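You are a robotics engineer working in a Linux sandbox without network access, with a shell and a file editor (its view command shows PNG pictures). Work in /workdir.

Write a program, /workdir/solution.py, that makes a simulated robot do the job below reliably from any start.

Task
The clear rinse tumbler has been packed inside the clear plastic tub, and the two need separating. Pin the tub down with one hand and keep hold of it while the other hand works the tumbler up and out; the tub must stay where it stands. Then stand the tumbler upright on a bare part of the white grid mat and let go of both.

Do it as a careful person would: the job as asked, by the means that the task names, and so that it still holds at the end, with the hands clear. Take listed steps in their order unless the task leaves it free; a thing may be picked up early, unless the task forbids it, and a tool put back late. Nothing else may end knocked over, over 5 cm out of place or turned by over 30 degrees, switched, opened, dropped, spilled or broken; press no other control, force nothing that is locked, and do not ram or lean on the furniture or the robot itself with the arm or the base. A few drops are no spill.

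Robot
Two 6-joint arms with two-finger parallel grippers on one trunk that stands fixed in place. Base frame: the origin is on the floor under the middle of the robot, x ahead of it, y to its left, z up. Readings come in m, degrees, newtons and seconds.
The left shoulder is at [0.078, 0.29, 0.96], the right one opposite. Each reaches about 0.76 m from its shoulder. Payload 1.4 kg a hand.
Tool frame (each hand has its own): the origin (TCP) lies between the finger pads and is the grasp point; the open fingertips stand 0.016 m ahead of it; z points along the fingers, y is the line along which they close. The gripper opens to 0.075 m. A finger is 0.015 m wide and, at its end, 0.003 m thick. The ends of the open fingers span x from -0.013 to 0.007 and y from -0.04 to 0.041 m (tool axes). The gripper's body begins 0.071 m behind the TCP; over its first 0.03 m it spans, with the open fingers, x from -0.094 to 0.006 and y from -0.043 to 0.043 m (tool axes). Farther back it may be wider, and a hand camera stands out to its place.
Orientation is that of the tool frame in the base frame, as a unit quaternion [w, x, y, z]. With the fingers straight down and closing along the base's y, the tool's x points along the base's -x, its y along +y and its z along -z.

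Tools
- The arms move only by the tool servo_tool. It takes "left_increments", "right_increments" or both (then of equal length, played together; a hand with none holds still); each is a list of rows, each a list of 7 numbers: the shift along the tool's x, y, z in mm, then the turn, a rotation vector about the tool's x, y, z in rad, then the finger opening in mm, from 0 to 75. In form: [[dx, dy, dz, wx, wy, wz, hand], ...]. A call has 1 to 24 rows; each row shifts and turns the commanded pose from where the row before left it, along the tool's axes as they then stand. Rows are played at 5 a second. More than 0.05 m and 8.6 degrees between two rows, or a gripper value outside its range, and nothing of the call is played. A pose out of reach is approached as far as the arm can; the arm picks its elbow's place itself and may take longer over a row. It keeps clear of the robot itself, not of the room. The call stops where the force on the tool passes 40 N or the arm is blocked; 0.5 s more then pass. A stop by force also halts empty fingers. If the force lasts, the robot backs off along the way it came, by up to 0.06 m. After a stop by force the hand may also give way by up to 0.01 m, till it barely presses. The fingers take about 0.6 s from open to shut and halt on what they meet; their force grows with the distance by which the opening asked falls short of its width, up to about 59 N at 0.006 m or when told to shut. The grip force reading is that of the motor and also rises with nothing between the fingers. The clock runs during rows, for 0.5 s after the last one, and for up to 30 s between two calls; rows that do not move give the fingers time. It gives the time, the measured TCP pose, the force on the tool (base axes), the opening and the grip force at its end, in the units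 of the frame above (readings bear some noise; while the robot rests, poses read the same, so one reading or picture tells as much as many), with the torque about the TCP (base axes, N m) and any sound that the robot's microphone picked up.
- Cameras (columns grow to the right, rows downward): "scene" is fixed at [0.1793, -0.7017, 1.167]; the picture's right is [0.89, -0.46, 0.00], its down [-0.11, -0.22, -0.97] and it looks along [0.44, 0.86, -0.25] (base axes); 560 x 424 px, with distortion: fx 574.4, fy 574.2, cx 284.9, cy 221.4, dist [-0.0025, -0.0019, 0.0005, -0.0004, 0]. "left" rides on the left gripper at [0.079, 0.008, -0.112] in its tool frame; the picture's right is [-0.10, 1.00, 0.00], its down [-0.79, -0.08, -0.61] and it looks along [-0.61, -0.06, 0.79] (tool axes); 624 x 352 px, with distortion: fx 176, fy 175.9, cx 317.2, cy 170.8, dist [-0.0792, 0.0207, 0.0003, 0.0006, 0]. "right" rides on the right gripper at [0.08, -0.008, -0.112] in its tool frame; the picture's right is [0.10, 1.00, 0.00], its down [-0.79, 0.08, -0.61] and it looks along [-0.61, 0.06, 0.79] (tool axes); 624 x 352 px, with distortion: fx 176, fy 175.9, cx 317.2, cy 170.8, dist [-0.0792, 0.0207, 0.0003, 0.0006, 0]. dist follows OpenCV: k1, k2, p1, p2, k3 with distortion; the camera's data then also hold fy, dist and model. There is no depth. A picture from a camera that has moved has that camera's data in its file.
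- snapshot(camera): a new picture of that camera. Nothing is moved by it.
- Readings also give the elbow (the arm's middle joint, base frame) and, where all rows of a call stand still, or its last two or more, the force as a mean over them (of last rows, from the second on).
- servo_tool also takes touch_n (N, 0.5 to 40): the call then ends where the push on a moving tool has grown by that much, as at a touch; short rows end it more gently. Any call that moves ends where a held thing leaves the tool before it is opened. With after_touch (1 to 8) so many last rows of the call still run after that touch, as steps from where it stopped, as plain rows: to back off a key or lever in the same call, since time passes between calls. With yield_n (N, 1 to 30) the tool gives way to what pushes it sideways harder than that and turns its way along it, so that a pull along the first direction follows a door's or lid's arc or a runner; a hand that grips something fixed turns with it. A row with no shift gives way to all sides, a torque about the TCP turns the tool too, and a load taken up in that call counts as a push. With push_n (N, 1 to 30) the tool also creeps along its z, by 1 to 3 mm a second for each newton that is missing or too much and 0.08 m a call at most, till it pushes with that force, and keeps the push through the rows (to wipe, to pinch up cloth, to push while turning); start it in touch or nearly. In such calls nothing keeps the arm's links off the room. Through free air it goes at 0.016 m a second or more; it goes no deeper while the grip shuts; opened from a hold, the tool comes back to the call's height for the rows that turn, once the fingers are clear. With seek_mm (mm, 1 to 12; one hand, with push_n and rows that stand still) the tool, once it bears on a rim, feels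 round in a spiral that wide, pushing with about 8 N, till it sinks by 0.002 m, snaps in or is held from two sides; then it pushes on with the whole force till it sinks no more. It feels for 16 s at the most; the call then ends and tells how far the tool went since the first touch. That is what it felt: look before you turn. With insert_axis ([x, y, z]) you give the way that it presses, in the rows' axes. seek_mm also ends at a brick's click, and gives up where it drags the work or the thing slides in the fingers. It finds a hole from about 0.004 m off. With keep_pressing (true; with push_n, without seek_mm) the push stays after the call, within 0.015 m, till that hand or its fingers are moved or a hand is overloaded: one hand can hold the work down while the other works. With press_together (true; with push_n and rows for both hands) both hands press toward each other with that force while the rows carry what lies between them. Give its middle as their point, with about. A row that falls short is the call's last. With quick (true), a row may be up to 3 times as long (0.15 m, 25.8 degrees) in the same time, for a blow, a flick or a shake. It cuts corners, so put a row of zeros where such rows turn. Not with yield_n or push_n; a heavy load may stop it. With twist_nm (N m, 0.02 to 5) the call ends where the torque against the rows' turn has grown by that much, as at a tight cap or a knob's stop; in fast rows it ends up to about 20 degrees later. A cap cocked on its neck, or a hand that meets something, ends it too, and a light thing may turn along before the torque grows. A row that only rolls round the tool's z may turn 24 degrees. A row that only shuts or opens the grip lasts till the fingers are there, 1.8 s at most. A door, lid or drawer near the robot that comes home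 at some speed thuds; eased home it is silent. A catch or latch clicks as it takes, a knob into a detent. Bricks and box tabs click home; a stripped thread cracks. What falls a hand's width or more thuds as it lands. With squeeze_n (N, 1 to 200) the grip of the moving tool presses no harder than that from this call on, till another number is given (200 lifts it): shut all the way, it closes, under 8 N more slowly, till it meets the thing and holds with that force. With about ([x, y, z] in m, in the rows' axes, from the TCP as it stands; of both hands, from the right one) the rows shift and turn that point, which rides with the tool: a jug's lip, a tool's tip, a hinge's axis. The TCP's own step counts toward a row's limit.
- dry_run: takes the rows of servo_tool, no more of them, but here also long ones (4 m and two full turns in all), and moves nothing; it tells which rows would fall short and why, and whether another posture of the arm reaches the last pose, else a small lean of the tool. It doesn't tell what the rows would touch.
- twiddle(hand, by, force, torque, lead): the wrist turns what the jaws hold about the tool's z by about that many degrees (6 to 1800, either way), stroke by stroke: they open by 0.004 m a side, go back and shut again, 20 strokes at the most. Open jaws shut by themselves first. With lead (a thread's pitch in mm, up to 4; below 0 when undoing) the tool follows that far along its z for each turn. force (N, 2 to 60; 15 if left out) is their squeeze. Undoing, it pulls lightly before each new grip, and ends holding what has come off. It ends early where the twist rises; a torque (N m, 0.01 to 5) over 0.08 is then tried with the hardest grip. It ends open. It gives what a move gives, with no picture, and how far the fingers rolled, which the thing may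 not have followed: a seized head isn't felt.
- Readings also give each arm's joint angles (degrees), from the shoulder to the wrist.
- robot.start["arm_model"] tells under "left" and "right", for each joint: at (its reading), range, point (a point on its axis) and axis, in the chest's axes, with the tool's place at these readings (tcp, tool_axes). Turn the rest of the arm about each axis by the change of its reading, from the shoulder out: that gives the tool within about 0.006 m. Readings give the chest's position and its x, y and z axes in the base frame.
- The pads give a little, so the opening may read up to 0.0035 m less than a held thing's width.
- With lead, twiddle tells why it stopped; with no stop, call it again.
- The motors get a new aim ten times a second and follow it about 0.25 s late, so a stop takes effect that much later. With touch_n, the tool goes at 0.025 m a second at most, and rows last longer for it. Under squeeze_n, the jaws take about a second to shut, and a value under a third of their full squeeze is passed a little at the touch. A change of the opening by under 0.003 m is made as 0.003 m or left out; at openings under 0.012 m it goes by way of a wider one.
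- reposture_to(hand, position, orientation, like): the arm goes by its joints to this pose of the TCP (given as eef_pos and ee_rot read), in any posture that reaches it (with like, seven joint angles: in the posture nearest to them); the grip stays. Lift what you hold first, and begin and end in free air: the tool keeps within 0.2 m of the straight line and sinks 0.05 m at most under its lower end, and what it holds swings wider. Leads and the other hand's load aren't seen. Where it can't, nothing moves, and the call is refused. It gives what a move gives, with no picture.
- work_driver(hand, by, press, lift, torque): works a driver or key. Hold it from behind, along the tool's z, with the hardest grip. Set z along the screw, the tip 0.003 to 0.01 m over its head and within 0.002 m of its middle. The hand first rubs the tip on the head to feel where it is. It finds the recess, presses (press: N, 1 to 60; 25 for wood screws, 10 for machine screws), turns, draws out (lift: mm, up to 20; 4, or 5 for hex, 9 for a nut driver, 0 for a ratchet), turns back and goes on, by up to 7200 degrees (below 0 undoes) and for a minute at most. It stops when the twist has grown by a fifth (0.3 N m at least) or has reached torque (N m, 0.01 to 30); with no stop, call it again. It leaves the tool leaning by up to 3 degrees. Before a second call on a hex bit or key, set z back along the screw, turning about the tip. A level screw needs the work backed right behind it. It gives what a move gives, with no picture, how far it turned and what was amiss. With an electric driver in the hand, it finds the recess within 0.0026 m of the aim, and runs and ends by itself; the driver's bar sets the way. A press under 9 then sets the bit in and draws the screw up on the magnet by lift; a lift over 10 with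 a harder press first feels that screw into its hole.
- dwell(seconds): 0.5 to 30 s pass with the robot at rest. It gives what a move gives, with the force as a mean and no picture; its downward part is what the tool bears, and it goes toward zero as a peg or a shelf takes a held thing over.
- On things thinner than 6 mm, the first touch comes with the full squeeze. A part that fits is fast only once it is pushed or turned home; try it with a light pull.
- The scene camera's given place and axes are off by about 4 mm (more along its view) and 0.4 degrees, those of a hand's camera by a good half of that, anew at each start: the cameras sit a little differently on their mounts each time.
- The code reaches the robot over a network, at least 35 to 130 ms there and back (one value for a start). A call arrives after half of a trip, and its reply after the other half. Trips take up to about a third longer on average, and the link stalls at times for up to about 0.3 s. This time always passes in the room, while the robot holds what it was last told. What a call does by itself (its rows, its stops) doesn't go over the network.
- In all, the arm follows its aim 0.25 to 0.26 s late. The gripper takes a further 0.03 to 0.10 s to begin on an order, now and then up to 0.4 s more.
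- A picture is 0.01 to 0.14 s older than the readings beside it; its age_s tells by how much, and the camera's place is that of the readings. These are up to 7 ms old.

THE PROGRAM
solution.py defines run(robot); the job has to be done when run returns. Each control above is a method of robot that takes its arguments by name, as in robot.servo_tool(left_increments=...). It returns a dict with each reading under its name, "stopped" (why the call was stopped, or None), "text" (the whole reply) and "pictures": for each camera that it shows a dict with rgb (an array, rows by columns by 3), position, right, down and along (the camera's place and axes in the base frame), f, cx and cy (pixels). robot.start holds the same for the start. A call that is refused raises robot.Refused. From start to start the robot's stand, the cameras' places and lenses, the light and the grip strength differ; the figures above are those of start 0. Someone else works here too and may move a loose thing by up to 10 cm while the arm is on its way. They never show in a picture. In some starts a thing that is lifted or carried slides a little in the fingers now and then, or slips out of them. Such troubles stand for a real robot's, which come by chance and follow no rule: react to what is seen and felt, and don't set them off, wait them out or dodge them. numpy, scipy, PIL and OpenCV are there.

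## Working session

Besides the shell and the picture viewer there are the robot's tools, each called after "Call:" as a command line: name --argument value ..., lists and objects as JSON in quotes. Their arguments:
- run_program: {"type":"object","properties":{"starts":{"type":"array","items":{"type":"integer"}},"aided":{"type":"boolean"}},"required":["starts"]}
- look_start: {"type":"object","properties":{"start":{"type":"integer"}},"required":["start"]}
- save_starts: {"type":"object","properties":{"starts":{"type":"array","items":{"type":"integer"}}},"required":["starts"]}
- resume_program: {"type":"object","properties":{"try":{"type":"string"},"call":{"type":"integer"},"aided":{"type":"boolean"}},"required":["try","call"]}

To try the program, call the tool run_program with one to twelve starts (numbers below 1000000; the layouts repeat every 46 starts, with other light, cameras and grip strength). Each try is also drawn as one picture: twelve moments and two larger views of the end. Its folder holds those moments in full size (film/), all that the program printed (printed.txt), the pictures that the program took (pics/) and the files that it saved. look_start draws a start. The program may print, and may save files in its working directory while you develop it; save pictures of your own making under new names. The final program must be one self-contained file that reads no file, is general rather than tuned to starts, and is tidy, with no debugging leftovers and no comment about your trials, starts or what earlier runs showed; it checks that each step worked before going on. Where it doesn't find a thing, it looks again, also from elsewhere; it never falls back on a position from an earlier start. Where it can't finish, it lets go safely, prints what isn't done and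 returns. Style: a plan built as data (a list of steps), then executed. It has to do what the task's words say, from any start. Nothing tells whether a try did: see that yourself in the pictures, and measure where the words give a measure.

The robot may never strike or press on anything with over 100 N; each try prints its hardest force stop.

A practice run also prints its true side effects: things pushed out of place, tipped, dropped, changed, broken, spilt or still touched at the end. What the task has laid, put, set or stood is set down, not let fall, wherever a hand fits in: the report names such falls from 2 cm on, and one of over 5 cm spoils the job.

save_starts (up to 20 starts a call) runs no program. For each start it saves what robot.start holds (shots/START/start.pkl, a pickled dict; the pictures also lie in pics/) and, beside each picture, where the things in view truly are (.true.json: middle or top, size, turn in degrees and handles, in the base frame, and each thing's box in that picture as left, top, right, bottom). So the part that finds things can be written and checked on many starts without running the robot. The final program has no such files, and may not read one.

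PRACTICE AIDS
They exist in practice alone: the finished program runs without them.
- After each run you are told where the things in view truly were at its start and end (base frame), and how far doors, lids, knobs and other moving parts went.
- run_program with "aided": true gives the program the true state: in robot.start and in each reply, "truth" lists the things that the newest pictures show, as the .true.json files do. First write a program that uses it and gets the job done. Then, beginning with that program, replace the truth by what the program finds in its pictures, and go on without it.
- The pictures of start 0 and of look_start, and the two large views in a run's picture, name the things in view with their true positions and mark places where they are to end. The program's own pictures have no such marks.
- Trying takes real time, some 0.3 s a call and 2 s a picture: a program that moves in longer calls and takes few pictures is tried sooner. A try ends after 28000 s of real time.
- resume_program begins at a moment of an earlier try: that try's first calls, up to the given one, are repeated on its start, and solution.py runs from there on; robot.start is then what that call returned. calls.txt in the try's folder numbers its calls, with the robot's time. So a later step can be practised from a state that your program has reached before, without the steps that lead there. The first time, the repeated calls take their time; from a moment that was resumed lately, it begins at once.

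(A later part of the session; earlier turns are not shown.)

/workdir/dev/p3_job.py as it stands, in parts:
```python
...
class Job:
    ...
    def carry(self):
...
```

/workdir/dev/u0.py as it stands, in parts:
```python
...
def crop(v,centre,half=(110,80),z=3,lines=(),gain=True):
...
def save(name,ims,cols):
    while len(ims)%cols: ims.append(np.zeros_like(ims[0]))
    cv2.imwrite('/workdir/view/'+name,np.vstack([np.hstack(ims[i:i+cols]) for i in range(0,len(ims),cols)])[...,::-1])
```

Call:
run_program --starts '[472,473,474,475,476,477,478,480,485,487,490,500]' --aided false

```text
start 472: the program ran to its end; ended at 113 s after 57 calls; force stops 0; side effects: none; picture: runs/039_start472/film.png
truly, at the start (base frame, m): box for scraps middle [0.445, 0.02, 0.79], turned 90.0 degrees; brush glass middle [0.445, 0.045, 0.811], turned 90.0 degrees; grid mat middle [0.654, 0.099, 0.761], turned 90.0 degrees; lid middle [0.37, -0.22, 0.773], turned 90.0 degrees; lid of the pale pink ink cube middle [0.603, 0.31, 0.778], turned 102.0 degrees; pale pink ink cube middle [0.603, 0.31, 0.772], turned 102.0 degrees
truly, at the end (base frame, m): box for scraps middle [0.448, 0.02, 0.79], turned 90.0 degrees; brush glass middle [0.565, 0.219, 0.808], turned 85.0 degrees; grid mat middle [0.654, 0.099, 0.761], turned 90.0 degrees; lid of the pale pink ink cube middle [0.603, 0.31, 0.778], turned 102.0 degrees; pale pink ink cube middle [0.603, 0.31, 0.772], turned 102.0 degrees; sealed pack of lily dies middle [0.613, 0.346, 0.762], turned 86.0 degrees; lid middle [0.37, -0.22, 0.773], turned 90.0 degrees; oblong acrylic block middle [0.688, 0.202, 0.767], turned 82.0 degrees; solid lily stamp middle [0.655, 0.378, 0.763], turned 22.0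 degrees; lid of the blush ink cube middle [0.646, -0.157, 0.776], turned 60.0 degrees; blush ink cube middle [0.646, -0.157, 0.77], turned 60.0 degrees; lily shading stamp middle [0.722, 0.37, 0.775], turned -66.0 degrees; square acrylic block middle [0.721, 0.37, 0.768], turned 114.0 degrees; long border stamp middle [0.762, 0.256, 0.765], turned 62.0 degrees; bud cluster stamp middle [0.782, 0.243, 0.764], turned 62.0 degrees; sheet of card with two stamped lilies middle [0.686, 0.045, 0.762], its own corners [[0.824, -0.065, 0.762], [0.827, 0.151, 0.762], [0.548, 0.155, 0.762], [0.544, -0.06, 0.762]], 100% lying open
truly, parts that move: lid of the clear case of red inks turns from 0 (shut) to 150 (open) degrees: -0 at the start, -0 to -0 on the way, -0 at the end; clear door of the stamping platform turns from 0 (shut) to 170 (open) degrees: -0.3 at the start, -0.3 to -0.3 on the way, -0.3 at the end
The tumbler stands on the mat and the tub is where it stood.

start 473: the program ran to its end; ended at 103 s after 55 calls; force stops 0; side effects: none; picture: runs/039_start473/film.png
truly, at the start (base frame, m): box for scraps middle [0.445, -0.08, 0.79], turned 90.0 degrees; brush glass middle [0.445, -0.055, 0.811], turned 90.0 degrees; grid mat middle [0.654, -0.001, 0.761], turned 90.0 degrees; lid middle [0.37, -0.32, 0.773], turned 90.0 degrees; lid of the pale pink ink cube middle [0.603, 0.21, 0.778], turned 102.0 degrees; lid of the blush ink cube middle [0.646, -0.257, 0.776], turned 60.0 degrees; pale pink ink cube middle [0.603, 0.21, 0.772], turned 102.0 degrees; blush ink cube middle [0.646, -0.257, 0.77], turned 60.0 degrees
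truly, at the end (base frame, m): box for scraps middle [0.445, -0.079, 0.79], turned 91.0 degrees; brush glass middle [0.566, 0.121, 0.808], turned 91.0 degrees; grid mat middle [0.654, -0.001, 0.761], turned 90.0 degrees; lid of the pale pink ink cube middle [0.603, 0.21, 0.778], turned 102.0 degrees; pale pink ink cube middle [0.603, 0.21, 0.772], turned 102.0 degrees; sealed pack of lily dies middle [0.613, 0.246, 0.762], turned 86.0 degrees; lid middle [0.37, -0.32, 0.773], turned 90.0 degrees; oblong acrylic block middle [0.688, 0.102, 0.767], turned 82.0 degrees; solid lily stamp middle [0.655, 0.277, 0.763], turned 22.0 degrees; lid of the blush ink cube middle [0.646, -0.257, 0.776], turned 60.0 degrees; blush ink cube middle [0.646, -0.257, 0.77], turned 60.0 degrees; lily shading stamp middle [0.722, 0.27, 0.775], turned -66.0 degrees; square acrylic block middle [0.721, 0.27, 0.768], turned 114.0 degrees; long border stamp middle [0.762, 0.156, 0.765], turned 62.0 degrees; sheet of card with two stamped lilies middle [0.686, -0.055, 0.762], its own corners [[0.824, -0.165, 0.762], [0.827, 0.051, 0.762], [0.548, 0.055, 0.762], [0.544, -0.16, 0.762]], 100% lying open; lid of the clear case of red inks middle [0.689, -0.281, 0.781], turned to -0.0 degrees (shut 0.0, open 150.0)
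truly, parts that move: lid of the clear case of red inks turns from 0 (shut) to 150 (open) degrees: -0 at the start, -0 to -0 on the way, -0 at the end; clear door of the stamping platform turns from 0 (shut) to 170 (open) degrees: -0.3 at the start, -0.3 to -0.3 on the way, -0.3 at the end
The tumbler stands on the mat and the tub is where it stood.

start 474: the program ran to its end; ended at 112 s after 58 calls; force stops 0; side effects: none; picture: runs/039_start474/film.png
truly, at the start (base frame, m): box for scraps middle [0.445, -0.03, 0.79], turned 90.0 degrees; brush glass middle [0.445, -0.005, 0.811], turned 90.0 degrees; grid mat middle [0.654, 0.05, 0.761], turned 90.0 degrees; lid middle [0.37, -0.27, 0.773], turned 90.0 degrees; lid of the blush ink cube middle [0.646, -0.206, 0.776], turned 60.0 degrees; blush ink cube middle [0.646, -0.206, 0.77], turned 60.0 degrees; bar magnet middle [0.492, -0.461, 0.769], turned 90.0 degrees; lid of the pale pink ink cube middle [0.603, 0.26, 0.778], turned 102.0 degrees
truly, at the end (base frame, m): box for scraps middle [0.447, -0.029, 0.79], turned 90.0 degrees; brush glass middle [0.567, 0.167, 0.808], turned 90.0 degrees; grid mat middle [0.654, 0.05, 0.761], turned 90.0 degrees; lid of the pale pink ink cube middle [0.603, 0.26, 0.778], turned 102.0 degrees; pale pink ink cube middle [0.603, 0.26, 0.772], turned 102.0 degrees; sealed pack of lily dies middle [0.613, 0.297, 0.762], turned 86.0 degrees; lid middle [0.37, -0.27, 0.773], turned 90.0 degrees; oblong acrylic block middle [0.688, 0.152, 0.767], turned 83.0 degrees; solid lily stamp middle [0.655, 0.328, 0.763], turned 22.0 degrees; lid of the blush ink cube middle [0.646, -0.206, 0.776], turned 60.0 degrees; lily shading stamp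 middle [0.721, 0.32, 0.775], turned -66.0 degrees; blush ink cube middle [0.646, -0.206, 0.77], turned 60.0 degrees; square acrylic block middle [0.721, 0.32, 0.768], turned 114.0 degrees; long border stamp middle [0.762, 0.206, 0.765], turned 62.0 degrees; bud cluster stamp middle [0.782, 0.193, 0.764], turned 62.0 degrees; short border stamp middle [0.78, 0.162, 0.764], turned 152.0 degrees
truly, parts that move: lid of the clear case of red inks turns from 0 (shut) to 150 (open) degrees: -0 at the start, -0 to -0 on the way, -0 at the end; clear door of the stamping platform turns from 0 (shut) to 170 (open) degrees: -0.3 at the start, -0.3 to -0.3 on the way, -0.3 at the end
The tumbler stands on the mat and the tub is where it stood.

start 475: the program ran to its end; ended at 128 s after 68 calls; force stops 0; side effects: none; picture: runs/039_start475/film.png
truly, at the start (base frame, m): box for scraps middle [0.495, -0.03, 0.79], turned 90.0 degrees; brush glass middle [0.495, -0.005, 0.811], turned 90.0 degrees; grid mat middle [0.704, 0.05, 0.761], turned 90.0 degrees; lid middle [0.42, -0.27, 0.773], turned 90.0 degrees; lid of the pale pink ink cube middle [0.653, 0.26, 0.778], turned 102.0 degrees; pale pink ink cube middle [0.653, 0.26, 0.772], turned 102.0 degrees
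truly, at the end (base frame, m): box for scraps middle [0.494, -0.036, 0.79], turned 92.0 degrees; brush glass middle [0.623, 0.169, 0.808], turned 94.0 degrees; grid mat middle [0.704, 0.05, 0.761], turned 90.0 degrees; lid of the pale pink ink cube middle [0.653, 0.26, 0.778], turned 102.0 degrees; pale pink ink cube middle [0.653, 0.26, 0.772], turned 102.0 degrees; sealed pack of lily dies middle [0.663, 0.297, 0.762], turned 86.0 degrees; lid middle [0.42, -0.27, 0.773], turned 90.0 degrees; oblong acrylic block middle [0.738, 0.152, 0.767], turned 83.0 degrees; solid lily stamp middle [0.705, 0.328, 0.763], turned 22.0 degrees; lily shading stamp middle [0.771, 0.32, 0.775], turned -66.0 degrees; square acrylic block middle [0.771, 0.32, 0.768], turned 114.0 degrees; lid of the blush ink cube middle [0.696, -0.206, 0.776], turned 60.0 degrees; blush ink cube middle [0.696, -0.206, 0.77], turned 60.0 degrees; long border stamp middle [0.812, 0.206, 0.765], turned 62.0 degrees; bud cluster stamp middle [0.832, 0.193, 0.764], turned 62.0 degrees; short border stamp middle [0.83, 0.162, 0.764], turned 152.0 degrees
truly, parts that move: lid of the clear case of red inks turns from 0 (shut) to 150 (open) degrees: -0 at the start, -0 to -0 on the way, -0 at the end; clear door of the stamping platform turns from 0 (shut) to 170 (open) degrees: -0.3 at the start, -0.3 to -0.3 on the way, -0.3 at the end
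The tumbler stands on the mat and the tub is where it stood.

start 476: the program ran to its end; ended at 110 s after 57 calls; force stops 0; side effects: none; picture: runs/039_start476/film.png
truly, at the start (base frame, m): box for scraps middle [0.395, -0.03, 0.79], turned 90.0 degrees; brush glass middle [0.395, -0.005, 0.811], turned 90.0 degrees; grid mat middle [0.604, 0.049, 0.761], turned 90.0 degrees; lid middle [0.32, -0.27, 0.773], turned 90.0 degrees; lid of the pale pink ink cube middle [0.553, 0.26, 0.778], turned 102.0 degrees; pale pink ink cube middle [0.553, 0.26, 0.772], turned 102.0 degrees; lid of the blush ink cube middle [0.596, -0.207, 0.776], turned 60.0 degrees; blush ink cube middle [0.596, -0.207, 0.77], turned 60.0 degrees; sealed pack of lily dies middle [0.563, 0.296, 0.762], turned 86.0 degrees
truly, at the end (base frame, m): box for scraps middle [0.395, -0.029, 0.79], turned 92.0 degrees; brush glass middle [0.524, 0.166, 0.808], turned 92.0 degrees; grid mat middle [0.604, 0.049, 0.761], turned 90.0 degrees; lid of the pale pink ink cube middle [0.553, 0.26, 0.778], turned 102.0 degrees; pale pink ink cube middle [0.553, 0.26, 0.772], turned 102.0 degrees; sealed pack of lily dies middle [0.563, 0.296, 0.762], turned 86.0 degrees; lid middle [0.32, -0.27, 0.773], turned 90.0 degrees; oblong acrylic block middle [0.638, 0.152, 0.767], turned 82.0 degrees; solid lily stamp middle [0.605, 0.328, 0.763], turned 22.0 degrees; lid of the blush ink cube middle [0.596, -0.207, 0.776], turned 60.0 degrees; blush ink cube middle [0.596, -0.207, 0.77], turned 60.0 degrees; lily shading stamp middle [0.672, 0.32, 0.775], turned -66.0 degrees; square acrylic block middle [0.671, 0.32, 0.768], turned 114.0 degrees; long border stamp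 middle [0.712, 0.206, 0.765], turned 62.0 degrees; bud cluster stamp middle [0.732, 0.193, 0.764], turned 62.0 degrees; short border stamp middle [0.73, 0.162, 0.764], turned 152.0 degrees
truly, parts that move: lid of the clear case of red inks turns from 0 (shut) to 150 (open) degrees: -0 at the start, -0 to -0 on the way, -0 at the end; clear door of the stamping platform turns from 0 (shut) to 170 (open) degrees: -0.3 at the start, -0.3 to -0.3 on the way, -0.3 at the end
The tumbler stands on the mat and the tub is where it stood.

start 477: the program ran to its end; ended at 114 s after 59 calls; force stops 0; side effects: none; picture: runs/039_start477/film.png
truly, at the start (base frame, m): box for scraps middle [0.445, 0.02, 0.79], turned 90.0 degrees; brush glass middle [0.445, 0.045, 0.811], turned 90.0 degrees; grid mat middle [0.654, 0.099, 0.761], turned 90.0 degrees; lid middle [0.37, -0.22, 0.773], turned 90.0 degrees; lid of the pale pink ink cube middle [0.603, 0.31, 0.778], turned 102.0 degrees; pale pink ink cube middle [0.603, 0.31, 0.772], turned 102.0 degrees
truly, at the end (base frame, m): box for scraps middle [0.444, 0.018, 0.79], turned 92.0 degrees; brush glass middle [0.569, 0.221, 0.808], turned 93.0 degrees; grid mat middle [0.654, 0.099, 0.761], turned 90.0 degrees; lid of the pale pink ink cube middle [0.603, 0.31, 0.778], turned 102.0 degrees; pale pink ink cube middle [0.603, 0.31, 0.772], turned 102.0 degrees; sealed pack of lily dies middle [0.613, 0.346, 0.762], turned 86.0 degrees; lid middle [0.37, -0.22, 0.773], turned 90.0 degrees; oblong acrylic block middle [0.688, 0.202, 0.767], turned 82.0 degrees; solid lily stamp middle [0.655, 0.378, 0.763], turned 22.0 degrees; lid of the blush ink cube middle [0.646, -0.157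, 0.776], turned 60.0 degrees; lily shading stamp middle [0.722, 0.37, 0.775], turned -66.0 degrees; blush ink cube middle [0.646, -0.157, 0.77], turned 60.0 degrees; square acrylic block middle [0.721, 0.37, 0.768], turned 114.0 degrees; long border stamp middle [0.762, 0.256, 0.765], turned 62.0 degrees; bud cluster stamp middle [0.782, 0.243, 0.764], turned 62.0 degrees; short border stamp middle [0.78, 0.212, 0.764], turned 152.0 degrees
truly, parts that move: lid of the clear case of red inks turns from 0 (shut) to 150 (open) degrees: -0 at the start, -0 to -0 on the way, -0 at the end; clear door of the stamping platform turns from 0 (shut) to 170 (open) degrees: -0.3 at the start, -0.3 to -0.3 on the way, -0.3 at the end
The tumbler stands on the mat and the tub is where it stood.

start 478: the program ran to its end; ended at 114 s after 59 calls; force stops 0; side effects: none; picture: runs/039_start478/film.png
truly, at the start (base frame, m): box for scraps middle [0.445, -0.08, 0.79], turned 90.0 degrees; brush glass middle [0.445, -0.055, 0.811], turned 90.0 degrees; grid mat middle [0.654, -0.001, 0.761], turned 90.0 degrees; lid middle [0.37, -0.32, 0.773], turned 90.0 degrees; lid of the blush ink cube middle [0.646, -0.257, 0.776], turned 60.0 degrees; lid of the pale pink ink cube middle [0.603, 0.21, 0.778], turned 102.0 degrees; blush ink cube middle [0.646, -0.257, 0.77], turned 60.0 degrees; pale pink ink cube middle [0.603, 0.21, 0.772], turned 102.0 degrees
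truly, at the end (base frame, m): box for scraps middle [0.444, -0.08, 0.79], turned 91.0 degrees; brush glass middle [0.573, 0.117, 0.808], turned 87.0 degrees; grid mat middle [0.654, -0.001, 0.761], turned 90.0 degrees; lid of the pale pink ink cube middle [0.603, 0.21, 0.778], turned 102.0 degrees; pale pink ink cube middle [0.603, 0.21, 0.772], turned 102.0 degrees; sealed pack of lily dies middle [0.613, 0.246, 0.762], turned 86.0 degrees; lid middle [0.37, -0.32, 0.773], turned 90.0 degrees; oblong acrylic block middle [0.688, 0.102, 0.767], turned 82.0 degrees; solid lily stamp middle [0.655, 0.278, 0.763], turned 22.0 degrees; lid of the blush ink cube middle [0.646, -0.257, 0.776], turned 60.0 degrees; blush ink cube middle [0.646, -0.257, 0.77], turned 60.0 degrees; lily shading stamp middle [0.722, 0.27, 0.775], turned -66.0 degrees; square acrylic block middle [0.721, 0.27, 0.768], turned 114.0 degrees; long border stamp middle [0.762, 0.156, 0.765], turned 62.0 degrees; bud cluster stamp middle [0.782, 0.143, 0.764], turned 62.0 degrees; short border stamp middle [0.78, 0.112, 0.764], turned 152.0 degrees
truly, parts that move: lid of the clear case of red inks turns from 0 (shut) to 150 (open) degrees: -0 at the start, -0 to -0 on the way, -0 at the end
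The tumbler stands on the mat and the tub is where it stood.

start 480: the program ran to its end; ended at 95 s after 52 calls; force stops 0; side effects: none; picture: runs/039_start480/film.png
truly, at the start (base frame, m): box for scraps middle [0.495, -0.03, 0.79], turned 90.0 degrees; brush glass middle [0.495, -0.005, 0.811], turned 90.0 degrees; grid mat middle [0.704, 0.05, 0.761], turned 90.0 degrees; lid middle [0.42, -0.27, 0.773], turned 90.0 degrees
truly, at the end (base frame, m): box for scraps middle [0.497, -0.027, 0.79], turned 90.0 degrees; brush glass middle [0.615, 0.167, 0.808], turned 83.0 degrees; grid mat middle [0.704, 0.05, 0.761], turned 90.0 degrees; lid of the pale pink ink cube middle [0.653, 0.26, 0.778], turned 102.0 degrees; pale pink ink cube middle [0.653, 0.26, 0.772], turned 102.0 degrees; sealed pack of lily dies middle [0.663, 0.297, 0.762], turned 86.0 degrees; lid middle [0.42, -0.27, 0.773], turned 90.0 degrees; oblong acrylic block middle [0.738, 0.152, 0.767], turned 83.0 degrees; solid lily stamp middle [0.705, 0.328, 0.763], turned 22.0 degrees; lid of the blush ink cube middle [0.696, -0.206, 0.776], turned 60.0 degrees; blush ink cube middle [0.696, -0.206, 0.77], turned 60.0 degrees; lily shading stamp middle [0.771, 0.32, 0.775], turned -66.0 degrees; square acrylic block middle [0.771, 0.32, 0.768], turned 114.0 degrees; long border stamp middle [0.812, 0.206, 0.765], turned 62.0 degrees; bud cluster stamp middle [0.832, 0.193, 0.764], turned 62.0 degrees; sheet of card with two stamped lilies middle [0.736, -0.004, 0.762], its own corners [[0.874, -0.114, 0.762], [0.877, 0.101, 0.762], [0.598, 0.106, 0.762], [0.594, -0.11, 0.762]], 100% lying open
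truly, parts that move: lid of the clear case of red inks turns from 0 (shut) to 150 (open) degrees: -0 at the start, -0 to -0 on the way, -0 at the end; clear door of the stamping platform turns from 0 (shut) to 170 (open) degrees: -0.3 at the start, -0.3 to -0.3 on the way, -0.3 at the end
The tumbler stands on the mat and the tub is where it stood.

start 485: the program ran to its end; ended at 107 s after 56 calls; force stops 0; side effects: none; picture: runs/039_start485/film.png
truly, at the start (base frame, m): box for scraps middle [0.395, -0.03, 0.79], turned 90.0 degrees; brush glass middle [0.395, -0.005, 0.811], turned 90.0 degrees; grid mat middle [0.604, 0.05, 0.761], turned 90.0 degrees; lid middle [0.32, -0.27, 0.773], turned 90.0 degrees; lid of the pale pink ink cube middle [0.553, 0.26, 0.778], turned 102.0 degrees; pale pink ink cube middle [0.553, 0.26, 0.772], turned 102.0 degrees; lid of the blush ink cube middle [0.596, -0.206, 0.776], turned 60.0 degrees; blush ink cube middle [0.596, -0.206, 0.77], turned 60.0 degrees; sealed pack of lily dies middle [0.563, 0.297, 0.762], turned 86.0 degrees; bar magnet middle [0.442, -0.461, 0.769], turned 90.0 degrees; oblong acrylic block middle [0.638, 0.152, 0.767], turned 83.0 degrees; lid of the clear case of red inks middle [0.639, -0.231, 0.781], turned to -0.0 degrees (shut 0.0, open 150.0); clear case of red inks middle [0.631, -0.226, 0.766], turned 60.0 degrees; solid lily stamp middle [0.604, 0.328, 0.763], turned 22.0 degrees; lid of the vermilion ink cube middle [0.656, -0.241, 0.776], turned 150.0 degrees; clear door of the stamping platform middle [0.475, -0.481, 0.773], turned to -0.3 degrees (shut 0.0, open 170.0)
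truly, at the end (base frame, m): box for scraps middle [0.393, -0.031, 0.79], turned 90.0 degrees; brush glass middle [0.508, 0.167, 0.808], turned 77.0 degrees; grid mat middle [0.604, 0.05, 0.761], turned 90.0 degrees; lid of the pale pink ink cube middle [0.553, 0.26, 0.778], turned 102.0 degrees; pale pink ink cube middle [0.553, 0.26, 0.772], turned 102.0 degrees; sealed pack of lily dies middle [0.563, 0.297, 0.762], turned 86.0 degrees; lid middle [0.32, -0.27, 0.773], turned 90.0 degrees; oblong acrylic block middle [0.638, 0.152, 0.767], turned 83.0 degrees; solid lily stamp middle [0.605, 0.328, 0.763], turned 22.0 degrees; lid of the blush ink cube middle [0.596, -0.206, 0.776], turned 60.0 degrees; blush ink cube middle [0.596, -0.206, 0.77], turned 60.0 degrees; lily shading stamp middle [0.671, 0.32, 0.775], turned -66.0 degrees; square acrylic block middle [0.671, 0.32, 0.768], turned 114.0 degrees; long border stamp middle [0.712, 0.206, 0.765], turned 62.0 degrees; sheet of card with two stamped lilies middle [0.636, -0.004, 0.762], its own corners [[0.774, -0.115, 0.762], [0.777, 0.101, 0.762], [0.498, 0.106, 0.762], [0.494, -0.11, 0.762]], 100% lying open; lid of the clear case of red inks middle [0.639, -0.231, 0.781], turned to -0.0 degrees (shut 0.0, open 150.0)
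truly, parts that move: lid of the clear case of red inks turns from 0 (shut) to 150 (open) degrees: -0 at the start, -0 to -0 on the way, -0 at the end; clear door of the stamping platform turns from 0 (shut) to 170 (open) degrees: -0.3 at the start, -0.3 to -0.3 on the way, -0.3 at the end
The tumbler stands on the mat and the tub is where it stood.

start 487: the program ran to its end; ended at 113 s after 63 calls; force stops 0; side effects: none; picture: runs/039_start487/film.png
truly, at the start (base frame, m): box for scraps middle [0.445, -0.08, 0.79], turned 90.0 degrees; brush glass middle [0.445, -0.055, 0.811], turned 90.0 degrees; grid mat middle [0.654, -0.001, 0.761], turned 90.0 degrees; lid middle [0.37, -0.32, 0.773], turned 90.0 degrees; lid of the pale pink ink cube middle [0.603, 0.21, 0.778], turned 102.0 degrees; lid of the blush ink cube middle [0.646, -0.257, 0.776], turned 60.0 degrees; pale pink ink cube middle [0.603, 0.21, 0.772], turned 102.0 degrees; blush ink cube middle [0.646, -0.257, 0.77], turned 60.0 degrees
truly, at the end (base frame, m): box for scraps middle [0.445, -0.078, 0.79], turned 91.0 degrees; brush glass middle [0.559, 0.123, 0.808], turned 88.0 degrees; grid mat middle [0.654, -0.001, 0.761], turned 90.0 degrees; lid of the pale pink ink cube middle [0.603, 0.21, 0.778], turned 102.0 degrees; pale pink ink cube middle [0.603, 0.209, 0.772], turned 102.0 degrees; sealed pack of lily dies middle [0.613, 0.246, 0.762], turned 86.0 degrees; lid middle [0.37, -0.32, 0.773], turned 90.0 degrees; oblong acrylic block middle [0.688, 0.102, 0.767], turned 82.0 degrees; solid lily stamp middle [0.655, 0.277, 0.763], turned 22.0 degrees; lid of the blush ink cube middle [0.646, -0.257, 0.776], turned 60.0 degrees; blush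 ink cube middle [0.646, -0.257, 0.77], turned 60.0 degrees; lily shading stamp middle [0.722, 0.27, 0.775], turned -66.0 degrees; square acrylic block middle [0.721, 0.27, 0.768], turned 114.0 degrees; long border stamp middle [0.762, 0.156, 0.765], turned 62.0 degrees; sheet of card with two stamped lilies middle [0.686, -0.055, 0.762], its own corners [[0.824, -0.165, 0.762], [0.827, 0.051, 0.762], [0.548, 0.055, 0.762], [0.544, -0.16, 0.762]], 100% lying open; bud cluster stamp middle [0.782, 0.143, 0.764], turned 62.0 degrees
truly, parts that move: lid of the clear case of red inks turns from 0 (shut) to 150 (open) degrees: -0 at the start, -0 to -0 on the way, -0 at the end; clear door of the stamping platform turns from 0 (shut) to 170 (open) degrees: -0.3 at the start, -0.3 to -0.3 on the way, -0.3 at the end
The tumbler stands on the mat and the tub is where it stood.

start 490: the program ran to its end; ended at 101 s after 56 calls; force stops 0; side effects: none; picture: runs/039_start490/film.png
truly, at the start (base frame, m): box for scraps middle [0.445, -0.08, 0.79], turned 90.0 degrees; brush glass middle [0.445, -0.055, 0.811], turned 90.0 degrees; grid mat middle [0.654, -0.001, 0.761], turned 90.0 degrees; lid middle [0.37, -0.32, 0.773], turned 90.0 degrees; lid of the pale pink ink cube middle [0.603, 0.21, 0.778], turned 102.0 degrees; pale pink ink cube middle [0.603, 0.21, 0.772], turned 102.0 degrees; lid of the blush ink cube middle [0.646, -0.257, 0.776], turned 60.0 degrees; blush ink cube middle [0.646, -0.257, 0.77], turned 60.0 degrees
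truly, at the end (base frame, m): box for scraps middle [0.444, -0.077, 0.79], turned 89.0 degrees; brush glass middle [0.562, 0.119, 0.808], turned 80.0 degrees; grid mat middle [0.654, -0.001, 0.761], turned 90.0 degrees; lid of the pale pink ink cube middle [0.603, 0.21, 0.778], turned 102.0 degrees; pale pink ink cube middle [0.603, 0.21, 0.772], turned 102.0 degrees; sealed pack of lily dies middle [0.613, 0.246, 0.762], turned 86.0 degrees; lid middle [0.37, -0.32, 0.773], turned 90.0 degrees; oblong acrylic block middle [0.688, 0.102, 0.767], turned 82.0 degrees; solid lily stamp middle [0.655, 0.278, 0.763], turned 22.0 degrees; lid of the blush ink cube middle [0.646, -0.257, 0.776], turned 60.0 degrees; lily shading stamp middle [0.722, 0.27, 0.775], turned -66.0 degrees; blush ink cube middle [0.646, -0.257, 0.77], turned 60.0 degrees; square acrylic block middle [0.721, 0.27, 0.768], turned 114.0 degrees; long border stamp middle [0.762, 0.156, 0.765], turned 62.0 degrees; bud cluster stamp middle [0.782, 0.143, 0.764], turned 62.0 degrees; short border stamp middle [0.78, 0.112, 0.764], turned 152.0 degrees
truly, parts that move: lid of the clear case of red inks turns from 0 (shut) to 150 (open) degrees: -0 at the start, -0 to -0 on the way, -0 at the end; clear door of the stamping platform turns from 0 (shut) to 170 (open) degrees: -0.3 at the start, -0.3 to -0.3 on the way, -0.3 at the end
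The tumbler stands on the mat and the tub is where it stood.

start 500: the program ran to its end; ended at 104 s after 58 calls; force stops 0; side effects: none; picture: runs/039_start500/film.png
truly, at the start (base frame, m): box for scraps middle [0.445, -0.03, 0.79], turned 90.0 degrees; brush glass middle [0.445, -0.005, 0.811], turned 90.0 degrees; grid mat middle [0.654, 0.049, 0.761], turned 90.0 degrees; lid middle [0.37, -0.27, 0.773], turned 90.0 degrees; lid of the pale pink ink cube middle [0.603, 0.26, 0.778], turned 102.0 degrees; pale pink ink cube middle [0.603, 0.26, 0.772], turned 102.0 degrees; lid of the blush ink cube middle [0.646, -0.207, 0.776], turned 60.0 degrees; blush ink cube middle [0.646, -0.207, 0.77], turned 60.0 degrees; sealed pack of lily dies middle [0.613, 0.296, 0.762], turned 86.0 degrees; bar magnet middle [0.492, -0.461, 0.769], turned 90.0 degrees
truly, at the end (base frame, m): box for scraps middle [0.443, -0.031, 0.79], turned 90.0 degrees; brush glass middle [0.556, 0.17, 0.808], turned 78.0 degrees; grid mat middle [0.654, 0.049, 0.761], turned 90.0 degrees; lid of the pale pink ink cube middle [0.603, 0.26, 0.778], turned 102.0 degrees; pale pink ink cube middle [0.603, 0.26, 0.772], turned 102.0 degrees; sealed pack of lily dies middle [0.613, 0.296, 0.762], turned 86.0 degrees; lid middle [0.37, -0.27, 0.773], turned 90.0 degrees; oblong acrylic block middle [0.688, 0.152, 0.767], turned 82.0 degrees; solid lily stamp middle [0.655, 0.328, 0.763], turned 22.0 degrees; lid of the blush ink cube middle [0.646, -0.207, 0.776], turned 60.0 degrees; lily shading stamp middle [0.722, 0.32, 0.775], turned -66.0 degrees; blush ink cube middle [0.646, -0.207, 0.77], turned 60.0 degrees; square acrylic block middle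 [0.721, 0.32, 0.768], turned 114.0 degrees; long border stamp middle [0.762, 0.206, 0.765], turned 62.0 degrees; bud cluster stamp middle [0.782, 0.193, 0.764], turned 62.0 degrees; short border stamp middle [0.78, 0.162, 0.764], turned 152.0 degrees
truly, parts that move: lid of the clear case of red inks turns from 0 (shut) to 150 (open) degrees: -0 at the start, -0 to -0 on the way, -0 at the end; clear door of the stamping platform turns from 0 (shut) to 170 (open) degrees: -0.3 at the start, -0.3 to -0.3 on the way, -0.3 at the end
The tumbler stands on the mat and the tub is where it stood.
```

```bash
cd /workdir && python - <<'E'
from PIL import Image, ImageDraw
import glob
ds=sorted(glob.glob('runs/039_*'))
A=Image.new('RGB',(4*400,3*260)); B=Image.new('RGB',(4*400,3*300))
for i,d in enumerate(ds):
    fs=sorted(glob.glob(d+'/pics/*_left.png'))
    im=Image.open(fs[-1]).crop((192,30,452,199)).resize((400,260),Image.LANCZOS); ImageDraw.Draw(im).text((4,4),d[-3:],fill='red'); A.paste(im,(i%4*400,i//4*260))
    im=Image.open(fs[-2]).crop((200,70,400,220)).resize((400,300),Image.LANCZOS); ImageDraw.Draw(im).text((4,4),d[-3:],fill='red'); B.paste(im,(i%4*400,i//4*300))
A.save('/tmp/end.png'); B.save('/tmp/carry.png')
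C=Image.new('RGB',(4*400,3*303))
for i,d in enumerate(ds):
    im=Image.open(sorted(glob.glob(d+'/film/*.png'))[-1]).resize((400,303),Image.LANCZOS); ImageDraw.Draw(im).text((4,4),d[-3:],fill='red'); C.paste(im,(i%4*400,i//4*303))
C.save('/tmp/last.png')
E
```

```text
(no output)
```

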